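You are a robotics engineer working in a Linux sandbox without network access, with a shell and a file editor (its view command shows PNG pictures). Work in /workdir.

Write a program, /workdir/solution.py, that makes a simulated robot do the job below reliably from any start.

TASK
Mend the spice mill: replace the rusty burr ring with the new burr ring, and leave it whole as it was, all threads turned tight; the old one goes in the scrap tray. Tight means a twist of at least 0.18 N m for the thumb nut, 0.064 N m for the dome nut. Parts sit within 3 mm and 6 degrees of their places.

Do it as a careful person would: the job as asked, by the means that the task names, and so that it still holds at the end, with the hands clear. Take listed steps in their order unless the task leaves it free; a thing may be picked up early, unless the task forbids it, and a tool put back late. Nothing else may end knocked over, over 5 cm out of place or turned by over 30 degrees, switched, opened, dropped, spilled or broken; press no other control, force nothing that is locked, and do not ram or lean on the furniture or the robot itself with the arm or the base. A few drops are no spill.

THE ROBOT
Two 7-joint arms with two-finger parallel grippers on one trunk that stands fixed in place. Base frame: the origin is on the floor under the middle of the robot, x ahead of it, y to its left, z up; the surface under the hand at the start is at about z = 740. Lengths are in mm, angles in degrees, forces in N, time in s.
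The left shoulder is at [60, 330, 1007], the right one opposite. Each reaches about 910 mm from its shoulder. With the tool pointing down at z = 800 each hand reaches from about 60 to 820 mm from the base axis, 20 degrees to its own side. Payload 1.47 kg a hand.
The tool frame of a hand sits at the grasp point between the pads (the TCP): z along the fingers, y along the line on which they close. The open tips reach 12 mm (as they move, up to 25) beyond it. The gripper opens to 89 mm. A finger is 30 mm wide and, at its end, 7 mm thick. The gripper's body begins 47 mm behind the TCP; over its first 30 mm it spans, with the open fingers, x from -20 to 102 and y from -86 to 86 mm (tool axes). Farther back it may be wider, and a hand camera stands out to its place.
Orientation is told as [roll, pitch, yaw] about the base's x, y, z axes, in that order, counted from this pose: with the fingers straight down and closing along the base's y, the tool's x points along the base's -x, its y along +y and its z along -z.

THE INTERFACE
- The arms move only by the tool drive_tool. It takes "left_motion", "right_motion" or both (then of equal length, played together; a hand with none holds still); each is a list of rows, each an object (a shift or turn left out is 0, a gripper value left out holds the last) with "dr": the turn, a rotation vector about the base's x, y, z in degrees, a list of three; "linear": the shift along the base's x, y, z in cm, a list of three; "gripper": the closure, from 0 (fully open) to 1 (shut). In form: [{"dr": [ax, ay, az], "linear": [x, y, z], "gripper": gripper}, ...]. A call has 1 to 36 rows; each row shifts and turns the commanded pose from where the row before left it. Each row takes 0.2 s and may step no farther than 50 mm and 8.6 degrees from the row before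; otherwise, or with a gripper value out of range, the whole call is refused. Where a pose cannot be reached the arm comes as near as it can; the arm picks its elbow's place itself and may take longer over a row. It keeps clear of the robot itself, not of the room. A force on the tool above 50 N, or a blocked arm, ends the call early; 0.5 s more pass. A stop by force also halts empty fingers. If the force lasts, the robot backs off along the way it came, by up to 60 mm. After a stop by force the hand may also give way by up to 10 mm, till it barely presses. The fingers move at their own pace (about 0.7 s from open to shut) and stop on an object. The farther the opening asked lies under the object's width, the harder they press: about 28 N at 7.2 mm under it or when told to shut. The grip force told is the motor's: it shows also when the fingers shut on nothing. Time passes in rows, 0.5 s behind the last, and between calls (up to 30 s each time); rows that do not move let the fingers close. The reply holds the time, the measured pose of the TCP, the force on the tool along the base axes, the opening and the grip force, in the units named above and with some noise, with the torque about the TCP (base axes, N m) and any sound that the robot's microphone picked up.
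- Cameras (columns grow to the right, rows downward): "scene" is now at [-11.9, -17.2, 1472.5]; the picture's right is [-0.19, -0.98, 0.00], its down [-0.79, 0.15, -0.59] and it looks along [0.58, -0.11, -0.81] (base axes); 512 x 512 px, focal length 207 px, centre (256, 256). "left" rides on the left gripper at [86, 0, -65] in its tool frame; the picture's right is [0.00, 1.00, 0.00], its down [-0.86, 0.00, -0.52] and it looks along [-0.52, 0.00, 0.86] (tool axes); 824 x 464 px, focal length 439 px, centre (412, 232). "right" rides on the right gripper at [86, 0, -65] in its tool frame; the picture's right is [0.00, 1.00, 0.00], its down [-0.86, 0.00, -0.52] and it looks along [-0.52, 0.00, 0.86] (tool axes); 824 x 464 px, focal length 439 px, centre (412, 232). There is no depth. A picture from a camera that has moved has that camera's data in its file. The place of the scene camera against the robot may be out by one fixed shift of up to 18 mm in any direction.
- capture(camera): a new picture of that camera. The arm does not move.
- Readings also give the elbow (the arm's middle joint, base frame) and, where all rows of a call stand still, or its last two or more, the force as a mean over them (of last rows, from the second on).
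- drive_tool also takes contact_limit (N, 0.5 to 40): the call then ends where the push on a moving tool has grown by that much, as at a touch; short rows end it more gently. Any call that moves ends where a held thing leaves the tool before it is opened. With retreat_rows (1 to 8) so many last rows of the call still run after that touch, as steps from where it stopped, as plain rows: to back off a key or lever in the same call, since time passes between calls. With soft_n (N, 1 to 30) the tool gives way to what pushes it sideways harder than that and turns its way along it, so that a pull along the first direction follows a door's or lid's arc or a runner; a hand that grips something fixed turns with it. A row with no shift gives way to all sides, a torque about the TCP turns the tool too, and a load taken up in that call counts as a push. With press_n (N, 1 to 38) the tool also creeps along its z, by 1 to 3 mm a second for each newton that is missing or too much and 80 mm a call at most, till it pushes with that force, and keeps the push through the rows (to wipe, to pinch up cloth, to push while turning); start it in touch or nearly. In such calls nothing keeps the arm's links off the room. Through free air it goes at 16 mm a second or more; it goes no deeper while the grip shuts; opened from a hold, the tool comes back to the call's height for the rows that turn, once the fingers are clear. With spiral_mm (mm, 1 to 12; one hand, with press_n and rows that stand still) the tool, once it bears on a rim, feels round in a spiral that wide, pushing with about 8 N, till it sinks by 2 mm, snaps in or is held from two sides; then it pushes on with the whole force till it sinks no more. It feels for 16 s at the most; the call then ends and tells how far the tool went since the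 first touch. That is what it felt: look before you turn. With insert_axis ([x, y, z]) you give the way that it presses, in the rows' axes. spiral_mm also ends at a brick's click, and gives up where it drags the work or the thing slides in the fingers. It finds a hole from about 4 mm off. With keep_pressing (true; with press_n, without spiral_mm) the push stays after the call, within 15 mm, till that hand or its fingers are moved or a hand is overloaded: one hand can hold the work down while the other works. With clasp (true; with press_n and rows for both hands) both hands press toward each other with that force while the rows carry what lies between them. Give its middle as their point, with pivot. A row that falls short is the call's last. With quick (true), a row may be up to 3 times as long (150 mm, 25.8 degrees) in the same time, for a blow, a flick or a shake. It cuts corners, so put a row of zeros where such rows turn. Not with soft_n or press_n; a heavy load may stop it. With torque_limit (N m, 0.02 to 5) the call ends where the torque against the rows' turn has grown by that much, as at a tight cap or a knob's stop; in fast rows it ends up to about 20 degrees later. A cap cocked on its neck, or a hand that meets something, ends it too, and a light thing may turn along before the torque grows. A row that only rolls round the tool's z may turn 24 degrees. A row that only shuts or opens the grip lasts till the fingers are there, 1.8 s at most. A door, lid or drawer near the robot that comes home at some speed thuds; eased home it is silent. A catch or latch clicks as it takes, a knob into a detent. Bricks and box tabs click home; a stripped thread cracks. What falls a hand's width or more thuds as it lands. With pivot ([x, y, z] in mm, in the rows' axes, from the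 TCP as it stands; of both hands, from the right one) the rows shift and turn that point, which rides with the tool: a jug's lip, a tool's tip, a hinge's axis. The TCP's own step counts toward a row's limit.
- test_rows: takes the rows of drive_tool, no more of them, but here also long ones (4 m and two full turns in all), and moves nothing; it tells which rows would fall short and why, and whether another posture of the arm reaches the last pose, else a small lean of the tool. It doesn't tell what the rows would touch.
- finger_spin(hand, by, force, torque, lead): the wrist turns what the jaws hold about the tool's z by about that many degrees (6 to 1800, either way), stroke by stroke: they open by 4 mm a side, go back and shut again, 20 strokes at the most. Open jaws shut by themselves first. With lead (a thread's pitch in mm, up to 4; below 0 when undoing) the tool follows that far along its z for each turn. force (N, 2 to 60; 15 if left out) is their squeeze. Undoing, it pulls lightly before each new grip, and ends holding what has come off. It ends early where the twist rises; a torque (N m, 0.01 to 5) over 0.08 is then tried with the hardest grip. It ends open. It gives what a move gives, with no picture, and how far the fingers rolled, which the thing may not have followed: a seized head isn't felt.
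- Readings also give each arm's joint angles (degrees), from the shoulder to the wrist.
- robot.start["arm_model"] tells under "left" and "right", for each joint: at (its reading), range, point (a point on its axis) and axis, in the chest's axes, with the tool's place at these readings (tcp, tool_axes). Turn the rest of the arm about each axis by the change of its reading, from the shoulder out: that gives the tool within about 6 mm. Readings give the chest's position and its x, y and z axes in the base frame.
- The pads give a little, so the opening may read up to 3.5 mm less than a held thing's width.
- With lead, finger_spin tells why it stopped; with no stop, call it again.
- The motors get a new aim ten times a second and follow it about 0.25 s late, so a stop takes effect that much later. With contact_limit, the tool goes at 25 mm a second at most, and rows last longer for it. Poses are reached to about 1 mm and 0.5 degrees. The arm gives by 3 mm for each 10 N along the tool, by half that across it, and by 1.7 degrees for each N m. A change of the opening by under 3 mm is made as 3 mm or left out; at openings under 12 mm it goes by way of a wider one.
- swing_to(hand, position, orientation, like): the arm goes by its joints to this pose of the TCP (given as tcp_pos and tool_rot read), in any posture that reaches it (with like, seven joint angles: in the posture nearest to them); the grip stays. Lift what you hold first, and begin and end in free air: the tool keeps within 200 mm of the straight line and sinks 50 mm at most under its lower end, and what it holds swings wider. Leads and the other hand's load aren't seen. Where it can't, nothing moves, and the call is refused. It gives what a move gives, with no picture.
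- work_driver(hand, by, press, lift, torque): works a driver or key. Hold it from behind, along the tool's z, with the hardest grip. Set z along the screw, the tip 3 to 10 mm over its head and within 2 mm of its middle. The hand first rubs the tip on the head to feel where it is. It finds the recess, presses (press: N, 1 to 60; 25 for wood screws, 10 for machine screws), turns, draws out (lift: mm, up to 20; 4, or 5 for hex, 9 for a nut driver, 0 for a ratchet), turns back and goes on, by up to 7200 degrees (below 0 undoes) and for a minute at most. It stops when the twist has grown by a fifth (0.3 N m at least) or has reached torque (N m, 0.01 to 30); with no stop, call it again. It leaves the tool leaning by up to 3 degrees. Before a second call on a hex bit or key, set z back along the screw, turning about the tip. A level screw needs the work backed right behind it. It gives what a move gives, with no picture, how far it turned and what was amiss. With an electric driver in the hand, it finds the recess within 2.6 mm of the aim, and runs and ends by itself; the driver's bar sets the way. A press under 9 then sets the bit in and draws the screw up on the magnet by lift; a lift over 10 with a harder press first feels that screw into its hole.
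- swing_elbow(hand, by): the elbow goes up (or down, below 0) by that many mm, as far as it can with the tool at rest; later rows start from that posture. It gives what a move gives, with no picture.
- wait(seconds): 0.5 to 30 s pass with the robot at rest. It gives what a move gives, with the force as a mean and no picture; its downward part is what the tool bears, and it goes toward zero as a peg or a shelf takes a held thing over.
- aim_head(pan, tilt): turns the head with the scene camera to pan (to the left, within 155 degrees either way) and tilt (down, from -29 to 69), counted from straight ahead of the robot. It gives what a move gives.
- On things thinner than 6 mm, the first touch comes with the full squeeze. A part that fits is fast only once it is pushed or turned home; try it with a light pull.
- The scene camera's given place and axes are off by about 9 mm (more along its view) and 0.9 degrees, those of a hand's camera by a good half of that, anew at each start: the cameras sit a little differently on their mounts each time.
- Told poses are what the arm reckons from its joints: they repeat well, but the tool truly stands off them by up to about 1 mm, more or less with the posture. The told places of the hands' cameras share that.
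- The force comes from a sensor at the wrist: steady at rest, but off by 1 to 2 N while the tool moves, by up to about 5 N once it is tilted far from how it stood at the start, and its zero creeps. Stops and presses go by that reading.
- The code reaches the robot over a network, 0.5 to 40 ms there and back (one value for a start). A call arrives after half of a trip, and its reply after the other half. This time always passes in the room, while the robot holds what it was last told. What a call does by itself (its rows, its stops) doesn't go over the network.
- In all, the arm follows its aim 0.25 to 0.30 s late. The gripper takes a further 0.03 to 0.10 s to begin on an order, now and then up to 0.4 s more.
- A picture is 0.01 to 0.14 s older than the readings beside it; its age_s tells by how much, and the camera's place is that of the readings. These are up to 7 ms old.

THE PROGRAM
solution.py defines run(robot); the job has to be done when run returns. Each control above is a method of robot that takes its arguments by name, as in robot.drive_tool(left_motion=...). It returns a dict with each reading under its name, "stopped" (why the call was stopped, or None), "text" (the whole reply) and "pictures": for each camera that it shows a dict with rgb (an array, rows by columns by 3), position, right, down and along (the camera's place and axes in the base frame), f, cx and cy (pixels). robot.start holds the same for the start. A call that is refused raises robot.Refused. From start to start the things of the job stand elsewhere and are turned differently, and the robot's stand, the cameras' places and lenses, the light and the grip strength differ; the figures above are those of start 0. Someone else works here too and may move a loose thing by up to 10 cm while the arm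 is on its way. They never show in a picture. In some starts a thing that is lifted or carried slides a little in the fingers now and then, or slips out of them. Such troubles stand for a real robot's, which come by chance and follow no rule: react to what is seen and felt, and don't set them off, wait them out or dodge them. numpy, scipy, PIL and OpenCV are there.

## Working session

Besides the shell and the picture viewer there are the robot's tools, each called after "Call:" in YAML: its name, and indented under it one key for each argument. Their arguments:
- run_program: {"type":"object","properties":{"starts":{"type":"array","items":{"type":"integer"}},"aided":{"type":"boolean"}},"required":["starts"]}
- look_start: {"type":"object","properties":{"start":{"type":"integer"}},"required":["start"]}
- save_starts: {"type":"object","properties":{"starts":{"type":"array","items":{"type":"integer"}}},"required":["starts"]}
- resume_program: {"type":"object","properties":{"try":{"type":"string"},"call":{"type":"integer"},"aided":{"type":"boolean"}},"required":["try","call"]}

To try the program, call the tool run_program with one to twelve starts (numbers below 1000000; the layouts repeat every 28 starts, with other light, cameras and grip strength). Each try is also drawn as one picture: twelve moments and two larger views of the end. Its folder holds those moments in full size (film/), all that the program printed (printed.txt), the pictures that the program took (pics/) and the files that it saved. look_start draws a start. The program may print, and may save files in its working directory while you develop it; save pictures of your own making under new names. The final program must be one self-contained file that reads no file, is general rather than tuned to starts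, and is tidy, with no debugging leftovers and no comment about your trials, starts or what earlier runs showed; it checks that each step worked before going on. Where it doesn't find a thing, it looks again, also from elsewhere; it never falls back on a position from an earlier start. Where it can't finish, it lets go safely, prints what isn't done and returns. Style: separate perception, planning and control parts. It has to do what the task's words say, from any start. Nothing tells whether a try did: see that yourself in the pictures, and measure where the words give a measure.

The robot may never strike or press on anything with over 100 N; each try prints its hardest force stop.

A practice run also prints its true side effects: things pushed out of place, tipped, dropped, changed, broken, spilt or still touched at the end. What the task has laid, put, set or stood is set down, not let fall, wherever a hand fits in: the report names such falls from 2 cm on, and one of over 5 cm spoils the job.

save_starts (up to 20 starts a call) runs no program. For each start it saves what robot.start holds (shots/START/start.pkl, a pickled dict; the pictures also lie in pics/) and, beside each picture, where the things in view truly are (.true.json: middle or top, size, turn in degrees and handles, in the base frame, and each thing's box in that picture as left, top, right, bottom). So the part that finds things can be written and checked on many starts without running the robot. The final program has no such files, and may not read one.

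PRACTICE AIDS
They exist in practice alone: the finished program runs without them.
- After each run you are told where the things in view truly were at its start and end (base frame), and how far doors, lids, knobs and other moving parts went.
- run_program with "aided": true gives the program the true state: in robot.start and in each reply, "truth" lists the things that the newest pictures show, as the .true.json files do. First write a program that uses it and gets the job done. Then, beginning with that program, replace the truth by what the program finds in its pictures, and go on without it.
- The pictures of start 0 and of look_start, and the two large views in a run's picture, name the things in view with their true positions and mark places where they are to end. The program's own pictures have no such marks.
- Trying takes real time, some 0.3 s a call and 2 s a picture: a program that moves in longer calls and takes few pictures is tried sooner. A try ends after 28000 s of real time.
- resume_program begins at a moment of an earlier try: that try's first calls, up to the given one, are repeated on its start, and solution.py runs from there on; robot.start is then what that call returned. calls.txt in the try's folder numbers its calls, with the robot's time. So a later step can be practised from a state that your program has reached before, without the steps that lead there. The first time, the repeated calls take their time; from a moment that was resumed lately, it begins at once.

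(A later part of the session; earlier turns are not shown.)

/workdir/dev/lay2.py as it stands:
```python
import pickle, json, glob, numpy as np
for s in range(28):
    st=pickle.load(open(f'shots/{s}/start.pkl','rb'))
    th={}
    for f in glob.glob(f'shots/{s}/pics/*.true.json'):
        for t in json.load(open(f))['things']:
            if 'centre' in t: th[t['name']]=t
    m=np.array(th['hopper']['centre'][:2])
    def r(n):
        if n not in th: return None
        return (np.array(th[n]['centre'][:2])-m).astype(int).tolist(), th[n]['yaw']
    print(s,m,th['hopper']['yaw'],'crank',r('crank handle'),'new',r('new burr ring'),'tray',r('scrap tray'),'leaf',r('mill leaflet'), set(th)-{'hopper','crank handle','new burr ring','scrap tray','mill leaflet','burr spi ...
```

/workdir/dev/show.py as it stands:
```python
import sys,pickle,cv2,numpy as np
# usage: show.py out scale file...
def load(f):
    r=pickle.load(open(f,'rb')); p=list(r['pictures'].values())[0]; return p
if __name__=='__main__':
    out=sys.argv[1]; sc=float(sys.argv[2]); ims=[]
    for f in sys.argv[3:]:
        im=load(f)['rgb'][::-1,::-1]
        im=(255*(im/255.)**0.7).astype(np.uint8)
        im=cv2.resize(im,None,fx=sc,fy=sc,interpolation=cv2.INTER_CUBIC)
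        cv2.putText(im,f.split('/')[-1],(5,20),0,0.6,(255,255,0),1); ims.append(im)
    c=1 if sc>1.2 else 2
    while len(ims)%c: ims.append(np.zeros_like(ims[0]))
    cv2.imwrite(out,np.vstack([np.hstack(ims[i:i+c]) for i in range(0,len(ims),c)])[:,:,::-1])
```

```bash
cd /workdir; d=$(ls -d runs/*|tail -1); cat $d/printed.txt | cut -c1-130 | grep -vE "^(left|right|chest|head|time)"; python3 dev/show.py dev/v.png 1 $d/{r,b}.pkl; tail -1 $d/calls.txt
```

```text
go t 2.4 p [ 305.  -180.2 1049.4] r [-0.2 -0.2  0.2] F [ 0.  -0.1 -0.2] T [0.01 0.01 0.  ] gap 88.8 0.1 j7 -117.2 None
go t 4.9 p [ 502.9  -82.  1000.3] r [ 0.1 -0.2 80. ] F [-0.1 -0.3  0.1] T [ 0.02  0.   -0.01] gap 35.5 0.1 j7 -56.2 None
go t 6.3 p [503.1 -81.8 874.8] r [ 0.1 -0.1 79.8] F [-0.3 -0.2  0.2] T [ 0.03 -0.04  0.  ] gap 35.5 0.1 j7 -55.8 None
go t 7.6 p [502.6 -82.6 855.1] r [ 0.2 -0.2 79.8] F [-0.3  0.   0.1] T [ 0.   -0.04  0.  ] gap 35.5 0.1 j7 -55.6 None
grip t 8.6 p [503.1 -82.7 855.4] r [ 0.1 -0.2 79.7] F [ 1.2 -0.7  0.2] T [-0.01 -0.21 -0.1 ] gap 25.6 28.2 j7 -55.7 None
yaw 81.1 Tz -0.12 [-0.5  0.7  1.3] [-178.0] []
yaw 82.7 Tz -0.07 [0.1 0.2 0.6] [-177.0] []
yaw 84.4 Tz -0.07 [-1.1  0.4  0.6] [-175.0] []
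yaw 85.9 Tz -0.02 [-0.9  0.2  1. ] [-173.0] []
yaw 87.6 Tz 0.00 [-0.7  0.   0.2] [-172.0] []
yaw 88.8 Tz -0.02 [ 0.3 -0.9 -0.1] [-170.0] []
yaw 90.4 Tz -0.02 [ 2.7 -1.6  0.2] [-169.0] []
yaw 92.0 Tz -0.03 [ 2.7 -1.6  0.1] [-167.0] []
yaw 89.9 Tz -0.01 [ 2.3 -1.7  0.2] [-169.0] []
yaw 88.0 Tz -0.03 [-0.4 -0.1  0.3] [-171.0] []
yaw 85.8 Tz -0.05 [-0.9  0.3  0.5] [-173.0] []
yaw 84.1 Tz 0.06 [ 0.6 -0.3  0.2] [-175.0] []
yaw 81.9 Tz -0.07 [-1.   0.4  1.2] [-176.0] []
yaw 80.0 Tz 0.00 [-0.1 -0.3  0.1] [-176.0] []
yaw 77.8 Tz -0.07 [-1.   0.4  0.3] [-176.0] []
yaw 75.9 Tz -0.08 [-0.7  0.6  0.9] [-176.0] []
yaw 74.1 Tz -0.08 [-0.9  0.2  0.9] [-175.0] []
yaw 72.2 Tz 0.07 [ 0.7 -0.5  0.2] [-177.0] []
yaw 70.1 Tz 0.09 [ 0.7 -1.2  0. ] [-179.0] []
yaw 68.2 Tz 0.10 [-0.6 -0.5  0.2] [180.0] []
yaw 66.2 Tz 0.08 [-1.2  0.2  0.4] [178.0] []
yaw 64.0 Tz 0.14 [ 0.3 -0.7 -0.1] [176.0] []
yaw 62.2 Tz 0.15 [ 0.1 -0.6  0. ] [174.0] []
yaw 60.1 Tz 0.15 [-0.9  0.3  0.4] [173.0] []
yaw 58.3 Tz 0.09 [-0.7  0.2  1.2] [171.0] []
yaw 56.4 Tz 0.16 [ 1.  -1.3 -0.1] [169.0] []
yaw 54.3 Tz 0.23 [ 0.  -0.9  0.1] [167.0] []
yaw 52.4 Tz 0.25 [-1.   0.3  0. ] [166.0] []
yaw 50.5 Tz 0.22 [ 0.3 -1.3  0. ] [164.0] []
yaw 48.3 Tz 0.27 [-0.3 -0.2 -0.1] [162.0] []
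yaw 46.7 Tz 0.36 [-0.9  0.7  1.1] [161.0] []
yaw 44.6 Tz 0.38 [-1.4  1.   1. ] [159.0] []
yaw 42.6 Tz 0.26 [ 0.5 -1.3 -0.1] [158.0] []
yaw 40.5 Tz 0.34 [-0.7  0.7  0.2] [157.0] []
yaw 38.7 Tz 0.24 [ 0.4 -1.4  0. ] [157.0] []
yaw 36.5 Tz 0.24 [ 0.6 -0.5  0.1] [156.0] []
yaw 34.4 Tz 0.19 [-0.4  1.5 -0.1] [156.0] []
yaw 32.5 Tz 0.23 [ 0.3 -1.1 -0.2] [156.0] []
yaw 30.5 Tz 0.26 [ 0.5 -1.2 -0.1] [155.0] []
yaw 28.5 Tz 0.26 [-1.   0.5  0.3] [155.0] []
yaw 26.3 Tz 0.30 [-1.2  0.9  0.5] [155.0] []
yaw 24.5 Tz 0.22 [-0.8  0.6  0.8] [155.0] []
yaw 22.4 Tz 0.14 [ 0.8 -1.5 -0.3] [154.0] []
yaw 20.4 Tz 0.19 [ 1.3 -1.5  0. ] [154.0] []
yaw 21.8 Tz -0.02 [-1.8  0.7 -0.2] [155.0] []
yaw 23.7 Tz -0.04 [-0.7  0.8 -0.2] [155.0] []
yaw 25.6 Tz -0.06 [-1.4  0.9 -0.1] [155.0] []
yaw 27.6 Tz -0.05 [-0.7  0.2  0. ] [155.0] []
yaw 29.6 Tz 0.00 [-1.1  0.4  0. ] [155.0] []
yaw 31.7 Tz -0.06 [ 0.3 -1.  -0.3] [155.0] []
yaw 33.8 Tz 0.03 [ 0.4 -0.5 -0.1] [155.0] []
yaw 36.1 Tz 0.06 [-0.6 -0.1 -0.2] [155.0] []
yaw 38.1 Tz 0.10 [-1.1  0.4 -0.1] [155.0] []
yaw 40.0 Tz 0.11 [ 0.3 -1.  -0.3] [155.0] []
grip t 73.7 p [502.6 -82.  855.5] r [-0.1  0.  40. ] F [ 0.  -0.5 -0.1] T [0.07 0.01 0.  ] gap 35.2 0.1 j7 -92.8 None
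go t 75.2 p [ 502.3  -82.  1049.4] r [-0.2  0.  40. ] F [-0.1 -0.3 -0.5] T [ 0.04 -0.01  0.01] gap 35.2 0.1 j7 -93.8 None
go t 79.4 p [ 605.8  119.8 1050.3] r [  0.2   0.1 180. ] F [-0.1 -0.1 -0.3] T [ 0.01 -0.02  0.  ] gap 35.2 0.2 j7 17.9 None
go t 81.3 p [ 468.4  -30.1 1026.7] r [  0.  -35.    0.1] F [ 0.  -0.4  0.4] T [0.06 0.05 0.04] gap 44.8 0.0 j7 -103.8 None
go t 84.6 p [467.7 -29.5 929.1] r [  0.2 -35.   -0.1] F [-2.2 -0.3  5.1] T [-0.05  0.07 -0.02] gap 47.7 9.1 j7 -94.9 None
grip t 85.5 p [468.  -30.2 928.9] r [  0.  -35.   -0.1] F [-2.1 -0.6  5.3] T [-0.13  0.1  -0.09] gap 47.7 20.4 j7 -94.9 None
go t 87.7 p [ 555.8  -30.3 1000.4] r [   0.     0.1 -119.9] F [0.1 0.1 0. ] T [-0.01  0.02  0.  ] gap 35.2 0.2 j7 91.7 None
go t 89.8 p [554.3 -30.5 928.3] r [  -0.1    0.  -120.1] F [-0.6 -0.3 -0.2] T [ 0.04 -0.08  0.01] gap 35.2 0.0 j7 90.3 None
grip t 90.8 p [553.8 -30.3 928.8] r [  -0.1    0.1 -120. ] F [-1.8  0.2  0.4] T [ 0.08 -0.01  0.01] gap 24.0 27.9 j7 90.3 None
yaw -118.6 Tz -0.06 [-3.   0.7  0.3] [-172.0, -173.0, -172.0] []
yaw -117.2 Tz -0.06 [-3.   1.   0.5] [-171.0, -173.0, -171.0] []
yaw -115.7 Tz -0.07 [-3.2  0.9  0.4] [-171.0, -173.0, -171.0] []
yaw -113.9 Tz -0.08 [-0.5  0.4 -0.3] [-170.0, -173.0, -170.0] []
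yaw -112.6 Tz -0.07 [-2.5  1.4  0. ] [-169.0, -173.0, -169.0] []
yaw -111.2 Tz -0.07 [-0.8  0.1 -0.4] [-169.0, -173.0, -169.0] []
yaw -109.7 Tz -0.06 [-2.6  1.2  0. ] [-168.0, -174.0, -168.0] []
yaw -108.0 Tz -0.07 [-0.5  0.4 -0.1] [-168.0, -173.0, -168.0] []
yaw -106.6 Tz -0.07 [-2.6  1.3  0.3] [-167.0, -174.0, -167.0] []
yaw -105.1 Tz -0.06 [-0.7  2.2 -0.3] [-167.0, -174.0, -167.0] []
yaw -103.7 Tz -0.06 [-2.5  1.4  0.1] [-167.0, -174.0, -166.0] []
yaw -102.2 Tz -0.05 [-0.7 -0.1 -0.3] [-166.0, -174.0, -166.0] []
yaw -100.7 Tz -0.07 [-2.5  1.   0.1] [-166.0, -174.0, -166.0] []
yaw -99.3 Tz -0.08 [-0.3  0.2 -0.4] [-165.0, -174.0, -165.0] []
yaw -100.8 Tz 0.08 [-0.7 -0.4 -0.2] [-167.0, -175.0, -167.0] []
yaw -102.7 Tz 0.11 [ 0.2 -0.6 -0.1] [-169.0, -175.0, -169.0] []
yaw -104.6 Tz 0.15 [-0.4 -0.2 -0.3] [-170.0, -176.0, -171.0] []
yaw -106.7 Tz 0.13 [-0.1 -0.3 -0.2] [-173.0, -176.0, -173.0] []
yaw -108.5 Tz 0.14 [-2.3  0.6  0.2] [-174.0, -176.0, -174.0] []
yaw -110.5 Tz 0.15 [-0.1 -0.9 -0.2] [-176.0, -176.0, -176.0] []
yaw -112.6 Tz 0.21 [ 0.6 -1.  -0.4] [-178.0, -176.0, -178.0] []
yaw -114.3 Tz 0.20 [ 1.  -1.  -0.4] [-180.0, -176.0, 180.0] []
yaw -116.5 Tz 0.19 [ 0.8 -0.7 -0.2] [179.0, -176.0, 178.0] []
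yaw -118.5 Tz 0.19 [ 0.6 -0.7 -0.4] [177.0, -176.0, 177.0] []
yaw -120.6 Tz 0.19 [ 0.  -0.5 -0.5] [175.0, -176.0, 175.0] []
yaw -122.5 Tz 0.20 [ 0.5 -0.5 -0.2] [174.0, -176.0, 174.0] []
yaw -124.5 Tz 0.22 [ 0.5 -0.5 -0.3] [172.0, -176.0, 172.0] []
yaw -126.5 Tz 0.25 [ 0.6 -0.6 -0.4] [170.0, -177.0, 170.0] []
yaw -128.4 Tz 0.24 [ 0.3 -1.  -0.2] [169.0, -176.0, 169.0] []
yaw -130.5 Tz 0.25 [ 0.2 -0.9 -0.3] [167.0, -177.0, 167.0] []
yaw -132.4 Tz 0.28 [ 0.3 -0.8 -0.4] [165.0, -177.0, 165.0] []
yaw -134.6 Tz 0.24 [ 0.5 -0.1 -0.5] [164.0, -176.0, 164.0] []
yaw -136.3 Tz 0.22 [ 0.5 -0.5 -0.4] [163.0, -176.0, 163.0] []
yaw -138.5 Tz 0.21 [-0.1 -0.5 -0.3] [162.0, -176.0, 161.0] []
yaw -140.3 Tz 0.21 [ 0.7 -0.7 -0.3] [160.0, -176.0, 160.0] []
yaw -142.5 Tz 0.22 [ 0.6 -0.6 -0.5] [159.0, -176.0, 159.0] []
yaw -144.4 Tz 0.20 [ 0.6 -0.3 -0.5] [158.0, -176.0, 157.0] []
yaw -146.7 Tz 0.18 [ 0.8 -0.3 -0.4] [156.0, -176.0, 156.0] []
yaw -148.7 Tz 0.16 [ 0.9 -0.7 -0.4] [154.0, -176.0, 154.0] []
yaw -150.5 Tz 0.11 [ 0.9 -1.  -0.5] [152.0, -176.0, 152.0] []
yaw -152.6 Tz 0.10 [ 1.1 -1.1 -0.4] [150.0, -176.0, 150.0] []
yaw -154.6 Tz 0.08 [ 0.9 -1.3 -0.5] [148.0, -176.0, 148.0] []
yaw -156.7 Tz 0.09 [ 0.8 -1.  -0.4] [146.0, -176.0, 146.0] []
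yaw -158.9 Tz 0.04 [ 0.9 -0.7 -0.5] [144.0, -176.0, 144.0] []
yaw -161.0 Tz 0.04 [ 0.7 -0.6 -0.4] [141.0, -176.0, 142.0] []
yaw -162.6 Tz 0.11 [ 0.5 -0.1 -0.1] [139.0, -176.0, 140.0] []
yaw -164.6 Tz 0.20 [ 0.9 -0.7 -0.5] [138.0, -176.0, 138.0] []
yaw -166.4 Tz 0.33 [ 0.6 -0.8 -0.3] [137.0, -176.0, 137.0] []
yaw -168.6 Tz 0.30 [ 0.5 -1.2 -0.2] [137.0, -176.0, 137.0] []
yaw -170.4 Tz 0.25 [ 0.7 -1.7 -0.2] [135.0, -176.0, 135.0] []
yaw -172.2 Tz 0.27 [ 0.4 -1.5 -0.3] [133.0, -176.0, 133.0] []
yaw -174.4 Tz 0.28 [ 0.5 -1.2 -0.3] [132.0, -176.0, 132.0] []
yaw -176.5 Tz 0.28 [ 0.2 -0.8 -0.2] [131.0, -177.0, 131.0] []
yaw -178.4 Tz 0.29 [-0.1 -0.9  0. ] [131.0, -177.0, 131.0] []
yaw 179.5 Tz 0.29 [ 0.5 -1.2 -0.5] [131.0, -177.0, 130.0] []
yaw 177.6 Tz 0.26 [ 0.6 -1.2 -0.5] [130.0, -177.0, 130.0] []
yaw 175.8 Tz 0.27 [ 0.1 -1.4 -0.4] [130.0, -177.0, 130.0] []
yaw 173.6 Tz 0.25 [ 0.  -1.2 -0.5] [130.0, -177.0, 130.0] []
yaw 171.5 Tz 0.23 [ 0.4 -0.8 -0.4] [130.0, -176.0, 130.0] []
yaw 169.6 Tz 0.20 [ 0.1 -1.  -0.2] [130.0, -176.0, 130.0] []
yaw 167.3 Tz 0.16 [ 0.  -1.3 -0.3] [130.0, -176.0, 130.0] []
yaw 165.6 Tz 0.17 [ 0.1 -1.2 -0.4] [130.0, -176.0, 130.0] []
yaw 163.3 Tz 0.11 [-2.2 -0.1 -0.1] [130.0, -176.0, 130.0] []
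yaw 161.5 Tz 0.14 [ 0.8 -1.1 -0.2] [130.0, -176.0, 130.0] []
yaw 162.7 Tz -0.17 [ 0.9 -0.8 -0.1] [131.0, -175.0, 131.0] []
yaw 164.8 Tz -0.25 [ 0.7 -0.3 -0.3] [132.0, -174.0, 134.0] []
yaw 166.4 Tz -0.23 [ 0.7 -0.4 -0.4] [132.0, -174.0, 135.0] []
yaw 168.4 Tz -0.25 [ 0.9 -0.5 -0.5] [133.0, -174.0, 137.0] []
yaw 170.9 Tz -0.23 [ 0.9 -0.1 -0.2] [133.0, -174.0, 140.0] []
yaw 172.7 Tz -0.23 [ 1.1 -0.1 -0.4] [133.0, -174.0, 141.0] []
yaw 174.8 Tz -0.21 [ 1.  -0.1  0. ] [133.0, -174.0, 143.0] []
yaw 176.7 Tz -0.21 [ 0.9 -0.3 -0.3] [133.0, -174.0, 145.0] []
yaw 178.8 Tz -0.20 [ 0.6 -0.4 -0.3] [133.0, -174.0, 147.0] []
yaw -179.2 Tz -0.19 [ 0.8 -0.4 -0.4] [133.0, -174.0, 149.0] []
yaw -177.3 Tz -0.21 [ 1.  -0.3 -0.2] [133.0, -174.0, 151.0] []
yaw -175.3 Tz -0.18 [ 0.6  0.1 -0.3] [133.0, -174.0, 153.0] []
yaw -173.2 Tz -0.17 [ 0.8 -0.2 -0.3] [133.0, -174.0, 155.0] []
yaw -171.4 Tz -0.15 [ 0.8  0.3 -0.3] [133.0, -175.0, 157.0] []
yaw -169.2 Tz -0.17 [ 0.7  0.2 -0.3] [133.0, -174.0, 159.0] []
grip t 182.8 p [554.5 -30.4 928.4] r [   0.1   -0.1 -168.7] F [ 0.  -0.2  0. ] T [0.02 0.   0.  ] gap 35.2 0.0 j7 44.7 None
turn -120 t 184.6 p [554.3 -30.5 928.8] r [ 0.  -0.1 71.1] F [ 0.3 -0.5 -0.2] T [ 0.07  0.06 -0.01] gap 35.5 0.1 j7 -69.6 None
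turn 240 t 187.7 p [554.5 -30.1 928.4] r [  0.1  -0.1 -48.8] F [ 0.3 -0.4 -0.3] T [0.05 0.03 0.  ] gap 35.2 0.0 j7 157.7 None
155 187.7 s drive_tool
```

```bash
cd /workdir; ls; ls dev runs; cat dev/base.py; cat dev/show.py; cat shots/0/*.true.json | head -150
```

```text
dev
pics
runs
shots
solution.py
start0
dev:
base.py
e1.py
e10.py
e2.py
e3.py
e4.py
e5.py
e6.py
e7.py
e8.py
e9.py
lay.py
lay2.py
m0.png
m12.png
m16.png
m20.png
m24.png
m4.png
m8.png
mont.py
show.py
v.png
v2.png

runs:
003_start0
004_start0
005_start0
006_start0
007_start0
008_start0
009_start0
010_start0
011_start0
012_start0
013_start0
import numpy as np, pickle, cv2
from scipy.spatial.transform import Rotation as Rot
R0=np.diag([-1.,1.,-1.])
def rot_of(rpy): return Rot.from_euler('xyz',rpy,degrees=True).as_matrix()@R0
class Arm:
    def __init__(s,robot,hand='left'):
        s.r=robot; s.h=hand; s.last=robot.start; s.n=0
        s.p=np.array(s.last[hand+'_tcp_pos'],float); s.rpy=np.array(s.last[hand+'_tool_rot'],float)
        if s.rpy[2]<-45: s.rpy[2]+=360
    def get(s,k): return np.array(s.last[s.h+'_'+k],float)
    def log(s,tag=''):
        print(tag,'t',s.last['time'],'p',s.get('tcp_pos'),'r',s.get('tool_rot'),'F',s.get('contact_force'),'T',s.get('torque'),'gap',s.get('finger_gap'),s.get('grip_force'),'j7',s.get('joint angles')[-1],s.last['stopped'])
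    def drive(s,rows,**k):
        s.last=s.r.drive_tool(**{s.h+'_motion':rows},**k); return s.last
    def sync(s):
        s.p=s.get('tcp_pos'); r=s.get('tool_rot'); r[2]+=360*round((s.rpy[2]-r[2])/360); s.rpy=r
    def go(s,p=None,rpy=None,step=40,grip=None,astep=8,**k):
        s.sync()
        p=s.p if p is None else np.array(p,float); rpy=s.rpy if rpy is None else np.array(rpy,float)
        n=int(max(1,np.ceil(np.linalg.norm(p-s.p)/step),np.ceil(np.linalg.norm(rpy-s.rpy)/astep)))
        rows=[]
        for i in range(n):
            a=rot_of(s.rpy+(rpy-s.rpy)*i/n); b=rot_of(s.rpy+(rpy-s.rpy)*(i+1)/n)
            row={'linear':((p-s.p)/n/10).tolist(),'dr':Rot.from_matrix(b@a.T).as_rotvec(degrees=True).tolist()}
            if grip is not None: row['gripper']=grip
            rows.append(row)
        for i in range(0,n,36):
            s.drive(rows[i:i+36],**k)
            if s.last['stopped']: break
        s.rpy=rpy; s.sync(); s.log('go')
        return s.last
    def grip(s,g): s.drive([{'gripper':g}]); s.log('grip')
    def snap(s,name,cam=None):
        cam=cam or s.h
        r=s.r.capture(camera=cam); p=r['pictures'][cam]; s.truth=r.get('truth'); r=dict(r); r['state']={k:v for k,v in s.last.items() if k!='pictures'}
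        pickle.dump(r,open(f'{name}.pkl','wb'))
        return p
def things(reply):
    t=reply['truth']
    t=t['things'] if isinstance(t,dict) else t
    return t
def tr(reply,names=None):
    for t in things(reply):
        if 'centre' in t and (names is None or any(n in t['name'] for n in names)): print('     ',t['name'],t['centre'],'yaw',t['yaw'],'tilt',t['tilt'],t['foot_top_z'])
def extra(r):
    return [l for l in r['text'].split('\n') if not l.startswith(('left_','right_','chest','head','time','left joints','right joints'))]
def turn(a,deg,dz=0,quiet=False,**k):
    n=int(np.ceil(abs(deg)/(8.5 if dz else 20)))
    a.drive([{'dr':[0,0,deg/n],'linear':[0,0,dz/10/n]}]*n,**k); a.rpy[2]+=deg
    if not quiet: a.log('turn %g'%deg); 
    e=extra(a.last)
    if e: print(e)
def tt(a,name):
    return [t for t in a.truth if t['name']==name and 'centre' in t]
np.set_printoptions(suppress=True,precision=2)
def begin(robot):
    r=robot.wait(seconds=0.5); robot.start.update(r)
    return Arm(robot),Arm(robot,'right')
import sys,pickle,cv2,numpy as np
# usage: show.py out scale file...
def load(f):
    r=pickle.load(open(f,'rb')); p=list(r['pictures'].values())[0]; return p
if __name__=='__main__':
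    out=sys.argv[1]; sc=float(sys.argv[2]); ims=[]
    for f in sys.argv[3:]:
        im=load(f)['rgb'][::-1,::-1]
        im=(255*(im/255.)**0.7).astype(np.uint8)
        im=cv2.resize(im,None,fx=sc,fy=sc,interpolation=cv2.INTER_CUBIC)
        cv2.putText(im,f.split('/')[-1],(5,20),0,0.6,(255,255,0),1); ims.append(im)
    c=1 if sc>1.2 else 2
    while len(ims)%c: ims.append(np.zeros_like(ims[0]))
    cv2.imwrite(out,np.vstack([np.hstack(ims[i:i+c]) for i in range(0,len(ims),c)])[:,:,::-1])cat: 'shots/0/*.true.json': No such file or directory
```

View /workdir/start0/pics/000_scene.png

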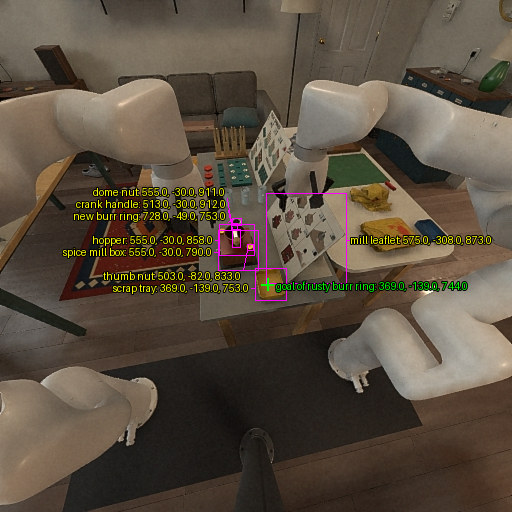

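```bash
cd /workdir; ls shots/0 shots/0/pics; cat shots/0/pics/000_left.true.json | python3 -c "
import json,sys
d=json.load(sys.stdin)
for t in (d if isinstance(d,list) else d['things']): print(t)"; ls runs/004_start0 runs/005_start0 runs/006_start0 runs/008_start0 runs/010_start0 runs/011_start0 runs/012_start0 runs/013_start0; python3 dev/show.py dev/v.png 1 runs/013_start0/r.pkl runs/013_start0/b.pkl
```

```text
shots/0:
pics
start.pkl

shots/0/pics:
000_left.json
000_left.png
000_left.true.json
000_right.json
000_right.png
000_right.true.json
000_scene.json
000_scene.png
000_scene.true.json
{'name': 'spice drawer', 'centre': [555.0, -5.0, 771.0], 'size': [60.0, 126.0, 43.0], 'yaw': -180.0, 'tilt': 0, 'foot_top_z': [750.0, 793.0], 'box': [367, 206, 392, 269]}
{'name': 'burr spindle', 'centre': [555.0, -30.0, 861.0], 'size': [29.0, 29.0, 102.0], 'yaw': -180.0, 'tilt': 1, 'foot_top_z': [810.0, 913.0], 'box': [285, 268, 305, 292]}
{'name': 'new burr ring', 'centre': [728.0, -49.0, 753.0], 'size': [44.0, 51.0, 26.0], 'yaw': -87.0, 'tilt': 0, 'foot_top_z': [740.0, 766.0], 'box': [292, 326, 333, 363]}
{'name': 'hopper', 'centre': [555.0, -30.0, 858.0], 'size': [130.0, 130.0, 72.0], 'yaw': -180.0, 'tilt': 0, 'foot_top_z': [822.0, 894.0], 'box': [211, 205, 369, 341]}
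{'name': 'crank handle', 'centre': [513.0, -30.0, 912.0], 'size': [102.0, 24.0, 40.0], 'yaw': -180.0, 'tilt': 3, 'foot_top_z': [890.0, 935.0], 'box': [226, 220, 290, 323]}
{'name': 'thumb nut', 'centre': [607.0, 22.0, 833.0], 'size': [26.0, 26.0, 14.0], 'yaw': -180.0, 'tilt': 0, 'foot_top_z': [826.0, 840.0], 'box': [339, 303, 368, 329]}
{'name': 'thumb nut', 'centre': [503.0, -82.0, 833.0], 'size': [26.0, 26.0, 14.0], 'yaw': -180.0, 'tilt': 0, 'foot_top_z': [826.0, 840.0], 'box': [208, 209, 243, 241]}
{'name': 'dome nut', 'centre': [555.0, -30.0, 911.0], 'size': [24.0, 24.0, 20.0], 'yaw': -180.0, 'tilt': 1, 'foot_top_z': [901.0, 921.0], 'box': [254, 312, 289, 348]}
{'name': 'rusty burr ring', 'centre': [555.0, -30.0, 823.0], 'size': [44.0, 51.0, 26.0], 'yaw': -180.0, 'tilt': 0, 'foot_top_z': [810.0, 836.0], 'box': [283, 267, 316, 293]}
{'name': 'scrap tray', 'top': [369.0, -139.0, 744.0], 'size': [114.0, 94.0], 'yaw': 180.0}
{'name': 'mill leaflet', 'centre': [575.0, -308.0, 873.0], 'size': [420.0, 193.0, 265.0], 'yaw': -180.0, 'tilt': 0, 'foot_top_z': [740.0, 1005.0], 'box': [0, 36, 201, 464]}
{'name': 'scrap tray', 'centre': [369.0, -139.0, 753.0], 'size': [120.0, 100.0, 26.0], 'yaw': 180.0, 'tilt': 0, 'foot_top_z': [740.0, 766.0], 'box': [79, 0, 233, 117]}
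{'name': 'spice mill box', 'centre': [555.0, -30.0, 790.0], 'size': [160.0, 160.0, 100.0], 'yaw': -180.0, 'tilt': 0, 'foot_top_z': [740.0, 840.0], 'box': [212, 155, 388, 321]}
runs/004_start0:
calls.txt
film
film.png
l1.pkl
l2.pkl
l3.pkl
l4.pkl
m0.pkl
m180.pkl
m90.pkl
pics
printed.txt
solution.py

runs/005_start0:
a.pkl
b.pkl
c.pkl
calls.txt
d.pkl
film
film.png
pics
printed.txt
solution.py

runs/006_start0:
a.pkl
b.pkl
calls.txt
d0.pkl
film
film.png
pics
printed.txt
r0.pkl
r1.pkl
r2.pkl
r3.pkl
r4.pkl
r5.pkl
sc.pkl
solution.py

runs/008_start0:
calls.txt
e5.pkl
e6.pkl
e7.pkl
e8.pkl
f.pkl
film
film.png
g.pkl
h180.pkl
h90.pkl
i.pkl
j.pkl
pics
printed.txt
solution.py

runs/010_start0:
calls.txt
film
film.png
n0.pkl
n1.pkl
pics
printed.txt
s.pkl
solution.py
u0.pkl
u1.pkl
v0.pkl
v1.pkl

runs/011_start0:
calls.txt
dome.pkl
film
film.png
g0.pkl
g1.pkl
g2.pkl
g3.pkl
h0.pkl
h180.pkl
h270.pkl
h90.pkl
pics
printed.txt
r.pkl
r0.pkl
r180.pkl
r270.pkl
r90.pkl
solution.py

runs/012_start0:
a0.pkl
a1.pkl
a2.pkl
a3.pkl
a4.pkl
a5.pkl
b0.pkl
b1.pkl
b2.pkl
b3.pkl
b4.pkl
b5.pkl
calls.txt
film
film.png
pics
printed.txt
s180.pkl
s270.pkl
s90.pkl
solution.py

runs/013_start0:
a.pkl
b.pkl
calls.txt
film
film.png
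pics
printed.txt
r.pkl
sc.pkl
solution.py
```

View /workdir/dev/v.png

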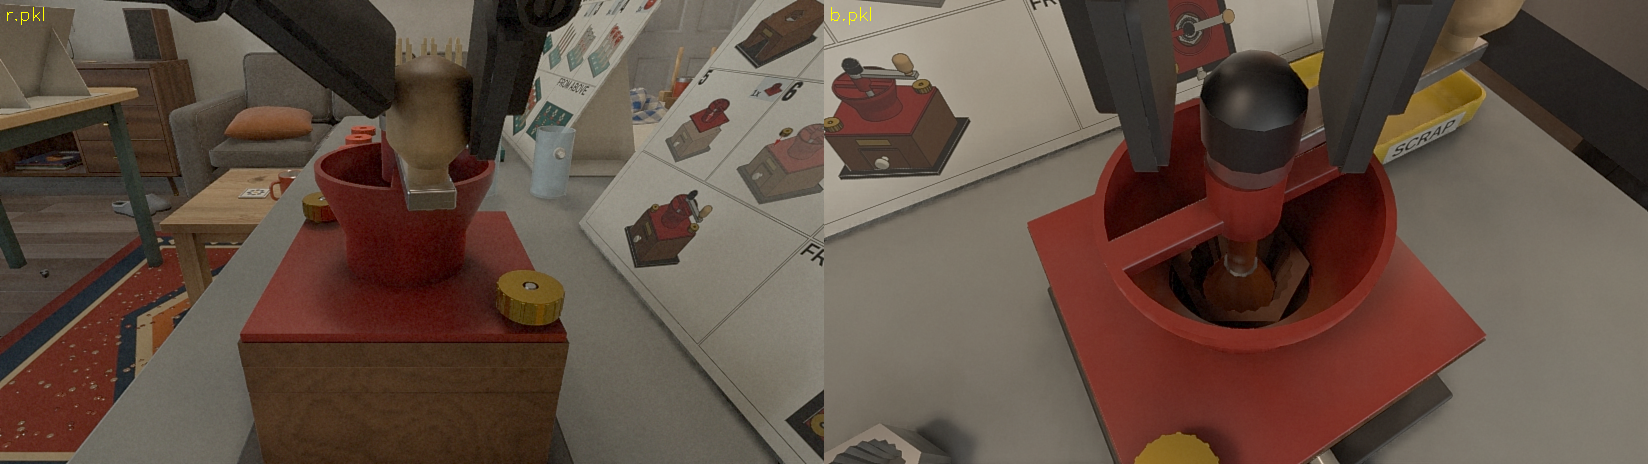

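```bash
cd /workdir; cat dev/e10.py; head -60 runs/013_start0/printed.txt | cut -c1-260; python3 dev/lay2.py | head -60
```

```text
def curve(a,robot,step,n,stop,name):
    for i in range(n):
        a.drive([{'dr':[0,0,step]},{},{}]); e=extra(a.last)
        t=[t for t in things(a.last) if t['name'] in name]
        print('yaw %.1f Tz %.2f'%(a.get('tool_rot')[2],a.get('torque')[2]),a.get('contact_force'),[x['yaw'] for x in t],e)
        if abs(a.get('torque')[2])>stop: break
def run(robot):
    a,b=begin(robot)
    m=np.array([555,-30,0.])
    b.go(m+[-250,-150,1050]); a.last=b.last
    p=m+[-52,-52,0]
    a.go(p+[0,0,1000],[0,0,80],grip=0.6); a.go(p+[0,0,875]); a.go(p+[0,0,856],step=5); a.snap('a'); a.grip(1.0)
    curve(a,robot,1.5,8,1,['thumb nut'])
    curve(a,robot,-2,36,0.9,['thumb nut'])
    curve(a,robot,2,10,0.9,['thumb nut'])
    a.grip(0.6); a.go(p+[0,0,1050]); a.go(m+[50,150,1050],[0,0,180])
    b.last=a.last
    rp=[0,-35,0]; off=rot_of(rp)@[0,0,8]; k=m+[-82,0,920]-off
    b.go(k+[0,0,100],rp,grip=0.5); b.go(k,step=10); b.grip(0.85); b.snap('r'); print(b.last['text'])
    a.last=b.last
    a.go(m+[0,0,1000],[0,0,240],grip=0.6); a.go(m+[0,0,929],step=10); a.snap('b'); a.grip(1.0); a.snap('sc','scene')
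    curve(a,robot,1.5,14,1,['dome nut','burr spindle','crank handle'])
    curve(a,robot,-2,50,0.7,['dome nut','burr spindle','crank handle'])
    curve(a,robot,2,15,0.7,['dome nut','burr spindle','crank handle'])
    a.grip(0.6)
    turn(a,-120); print(a.last['text']); turn(a,240); print(a.last['text'])
go t 2.4 p [ 305.  -180.2 1049.4] r [-0.2 -0.2  0.2] F [ 0.  -0.1 -0.2] T [0.01 0.01 0.  ] gap 88.8 0.1 j7 -117.2 None
go t 4.9 p [ 502.9  -82.  1000.3] r [ 0.1 -0.2 80. ] F [-0.1 -0.3  0.1] T [ 0.02  0.   -0.01] gap 35.5 0.1 j7 -56.2 None
go t 6.3 p [503.1 -81.8 874.8] r [ 0.1 -0.1 79.8] F [-0.3 -0.2  0.2] T [ 0.03 -0.04  0.  ] gap 35.5 0.1 j7 -55.8 None
go t 7.6 p [502.6 -82.6 855.1] r [ 0.2 -0.2 79.8] F [-0.3  0.   0.1] T [ 0.   -0.04  0.  ] gap 35.5 0.1 j7 -55.6 None
grip t 8.6 p [503.1 -82.7 855.4] r [ 0.1 -0.2 79.7] F [ 1.2 -0.7  0.2] T [-0.01 -0.21 -0.1 ] gap 25.6 28.2 j7 -55.7 None
yaw 81.1 Tz -0.12 [-0.5  0.7  1.3] [-178.0] []
yaw 82.7 Tz -0.07 [0.1 0.2 0.6] [-177.0] []
yaw 84.4 Tz -0.07 [-1.1  0.4  0.6] [-175.0] []
yaw 85.9 Tz -0.02 [-0.9  0.2  1. ] [-173.0] []
yaw 87.6 Tz 0.00 [-0.7  0.   0.2] [-172.0] []
yaw 88.8 Tz -0.02 [ 0.3 -0.9 -0.1] [-170.0] []
yaw 90.4 Tz -0.02 [ 2.7 -1.6  0.2] [-169.0] []
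yaw 92.0 Tz -0.03 [ 2.7 -1.6  0.1] [-167.0] []
yaw 89.9 Tz -0.01 [ 2.3 -1.7  0.2] [-169.0] []
yaw 88.0 Tz -0.03 [-0.4 -0.1  0.3] [-171.0] []
yaw 85.8 Tz -0.05 [-0.9  0.3  0.5] [-173.0] []
yaw 84.1 Tz 0.06 [ 0.6 -0.3  0.2] [-175.0] []
yaw 81.9 Tz -0.07 [-1.   0.4  1.2] [-176.0] []
yaw 80.0 Tz 0.00 [-0.1 -0.3  0.1] [-176.0] []
yaw 77.8 Tz -0.07 [-1.   0.4  0.3] [-176.0] []
yaw 75.9 Tz -0.08 [-0.7  0.6  0.9] [-176.0] []
yaw 74.1 Tz -0.08 [-0.9  0.2  0.9] [-175.0] []
yaw 72.2 Tz 0.07 [ 0.7 -0.5  0.2] [-177.0] []
yaw 70.1 Tz 0.09 [ 0.7 -1.2  0. ] [-179.0] []
yaw 68.2 Tz 0.10 [-0.6 -0.5  0.2] [180.0] []
yaw 66.2 Tz 0.08 [-1.2  0.2  0.4] [178.0] []
yaw 64.0 Tz 0.14 [ 0.3 -0.7 -0.1] [176.0] []
yaw 62.2 Tz 0.15 [ 0.1 -0.6  0. ] [174.0] []
yaw 60.1 Tz 0.15 [-0.9  0.3  0.4] [173.0] []
yaw 58.3 Tz 0.09 [-0.7  0.2  1.2] [171.0] []
yaw 56.4 Tz 0.16 [ 1.  -1.3 -0.1] [169.0] []
yaw 54.3 Tz 0.23 [ 0.  -0.9  0.1] [167.0] []
yaw 52.4 Tz 0.25 [-1.   0.3  0. ] [166.0] []
yaw 50.5 Tz 0.22 [ 0.3 -1.3  0. ] [164.0] []
yaw 48.3 Tz 0.27 [-0.3 -0.2 -0.1] [162.0] []
yaw 46.7 Tz 0.36 [-0.9  0.7  1.1] [161.0] []
yaw 44.6 Tz 0.38 [-1.4  1.   1. ] [159.0] []
yaw 42.6 Tz 0.26 [ 0.5 -1.3 -0.1] [158.0] []
yaw 40.5 Tz 0.34 [-0.7  0.7  0.2] [157.0] []
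yaw 38.7 Tz 0.24 [ 0.4 -1.4  0. ] [157.0] []
yaw 36.5 Tz 0.24 [ 0.6 -0.5  0.1] [156.0] []
yaw 34.4 Tz 0.19 [-0.4  1.5 -0.1] [156.0] []
yaw 32.5 Tz 0.23 [ 0.3 -1.1 -0.2] [156.0] []
yaw 30.5 Tz 0.26 [ 0.5 -1.2 -0.1] [155.0] []
yaw 28.5 Tz 0.26 [-1.   0.5  0.3] [155.0] []
yaw 26.3 Tz 0.30 [-1.2  0.9  0.5] [155.0] []
yaw 24.5 Tz 0.22 [-0.8  0.6  0.8] [155.0] []
yaw 22.4 Tz 0.14 [ 0.8 -1.5 -0.3] [154.0] []
yaw 20.4 Tz 0.19 [ 1.3 -1.5  0. ] [154.0] []
yaw 21.8 Tz -0.02 [-1.8  0.7 -0.2] [155.0] []
yaw 23.7 Tz -0.04 [-0.7  0.8 -0.2] [155.0] []
yaw 25.6 Tz -0.06 [-1.4  0.9 -0.1] [155.0] []
yaw 27.6 Tz -0.05 [-0.7  0.2  0. ] [155.0] []
yaw 29.6 Tz 0.00 [-1.1  0.4  0. ] [155.0] []
yaw 31.7 Tz -0.06 [ 0.3 -1.  -0.3] [155.0] []
yaw 33.8 Tz 0.03 [ 0.4 -0.5 -0.1] [155.0] []
yaw 36.1 Tz 0.06 [-0.6 -0.1 -0.2] [155.0] []
yaw 38.1 Tz 0.10 [-1.1  0.4 -0.1] [155.0] []
yaw 40.0 Tz 0.11 [ 0.3 -1.  -0.3] [155.0] []
grip t 73.7 p [502.6 -82.  855.5] r [-0.1  0.  40. ] F [ 0.  -0.5 -0.1] T [0.07 0.01 0.  ] gap 35.2 0.1 j7 -92.8 None
0 [555. -30.] -180.0 crank ([-42, 0], -180.0) new ([173, -19], -87.0) tray ([-186, -109], 180.0) leaf ([20, -278], -180.0) set()
1 [555.  20.] -180.0 crank ([-42, 0], -180.0) new ([262, 15], 94.0) tray ([-171, -13], 175.0) leaf ([20, -279], -180.0) set()
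2 [555. 170.] -180.0 crank ([-42, 0], -180.0) new ([26, -134], 9.0) tray ([-180, -69], -180.0) leaf ([20, -279], -180.0) set()
3 [605.  20.] -180.0 crank ([-42, 0], -180.0) new ([133, 49], 30.0) tray ([-191, -12], -167.0) leaf None set()
4 [655. -30.] -180.0 crank ([-42, 0], -180.0) new ([157, -42], 75.0) tray ([-195, -58], 176.0) leaf None set()
5 [605. 170.] -180.0 crank ([-42, 0], -180.0) new ([-143, -14], 101.0) tray ([-195, -115], 176.0) leaf ([20, -278], -180.0) set()
6 [605.  20.] -180.0 crank ([-42, 0], -180.0) new ([216, 54], 166.0) tray ([-188, -79], -169.0) leaf None set()
7 [605. -30.] -180.0 crank ([-42, 0], -180.0) new ([222, -39], 149.0) tray ([-164, -41], 176.0) leaf None set()
8 [655. 170.] -180.0 crank ([-42, 0], -180.0) new ([170, -90], -12.0) tray ([-197, -42], -176.0) leaf ([-40, -281], 180.0) set()
9 [555.  20.] -180.0 crank ([-42, 0], -180.0) new ([127, -101], -16.0) tray ([-176, -40], -153.0) leaf ([20, -279], -180.0) set()
10 [605. 170.] -180.0 crank ([-42, 0], -180.0) new ([163, -42], -129.0) tray ([-193, -90], -162.0) leaf ([20, -279], -180.0) set()
11 [655. -30.] -180.0 crank ([-42, 0], -180.0) new ([138, 123], 115.0) tray ([-178, -92], -154.0) leaf ([20, -278], -180.0) set()
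12 [605. 120.] -180.0 crank ([-42, 0], -180.0) new ([156, 30], -111.0) tray ([-167, -34], -169.0) leaf ([20, -278], -180.0) set()
13 [555.  20.] -180.0 crank ([-42, 0], -180.0) new ([191, -68], 47.0) tray ([-169, -101], 180.0) leaf ([20, -278], -180.0) set()
14 [605.  20.] -180.0 crank ([-42, 0], -180.0) new ([158, 11], -88.0) tray ([-182, -71], 160.0) leaf ([20, -278], -180.0) set()
15 [505. 170.] -180.0 crank ([-42, 0], -180.0) new ([212, 64], -28.0) tray ([-187, -37], 168.0) leaf ([20, -278], -180.0) set()
16 [705. 170.] -180.0 crank ([-42, 0], -180.0) new ([155, 25], -179.0) tray ([-189, -96], -169.0) leaf ([20, -278], -180.0) set()
17 [605. 120.] -180.0 crank ([-42, 0], -180.0) new ([4, 152], 59.0) tray ([-167, -76], -89.0) leaf ([53, -266], 180.0) set()
18 [655. 120.] -180.0 crank ([-42, 0], -180.0) new ([-147, -22], 99.0) tray ([-180, -120], -180.0) leaf ([20, -279], -180.0) set()
19 [655. -30.] -180.0 crank ([-42, 0], -180.0) new ([-207, -2], -150.0) tray ([-194, -106], 176.0) leaf ([20, -279], -180.0) set()
20 [555.  20.] -180.0 crank ([-42, 0], -180.0) new ([138, -111], 80.0) tray ([-167, -32], -170.0) leaf ([37, -281], 180.0) set()
21 [555. 120.] -180.0 crank ([-42, 0], -180.0) new ([127, -128], -106.0) tray ([-193, -68], 171.0) leaf ([20, -278], -180.0) set()
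22 [505.  70.] -180.0 crank ([-42, 0], -180.0) new ([168, -99], 39.0) tray ([-176, -34], 171.0) leaf ([62, -260], -179.0) set()
23 [605. 120.] -180.0 crank ([-42, 0], -180.0) new ([150, 2], -137.0) tray ([-177, -31], 176.0) leaf ([20, -279], -180.0) set()
24 [555. 120.] -180.0 crank ([-42, 0], -180.0) new ([237, -19], 6.0) tray ([-164, -26], 179.0) leaf ([20, -278], -180.0) set()
25 [555. 170.] -180.0 crank ([-42, 0], -180.0) new ([155, 70], -68.0) tray ([-179, -75], -161.0) leaf ([20, -278], -180.0) set()
26 [655.  70.] -180.0 crank ([-42, 0], -180.0) new ([-6, -125], 75.0) tray ([-179, -60], 150.0) leaf ([20, -278], -180.0) set()
27 [555.  20.] -180.0 crank ([-42, 0], -180.0) new ([223, 9], 161.0) tray ([-180, -58], -180.0) leaf ([20, -278], -180.0) set()
```

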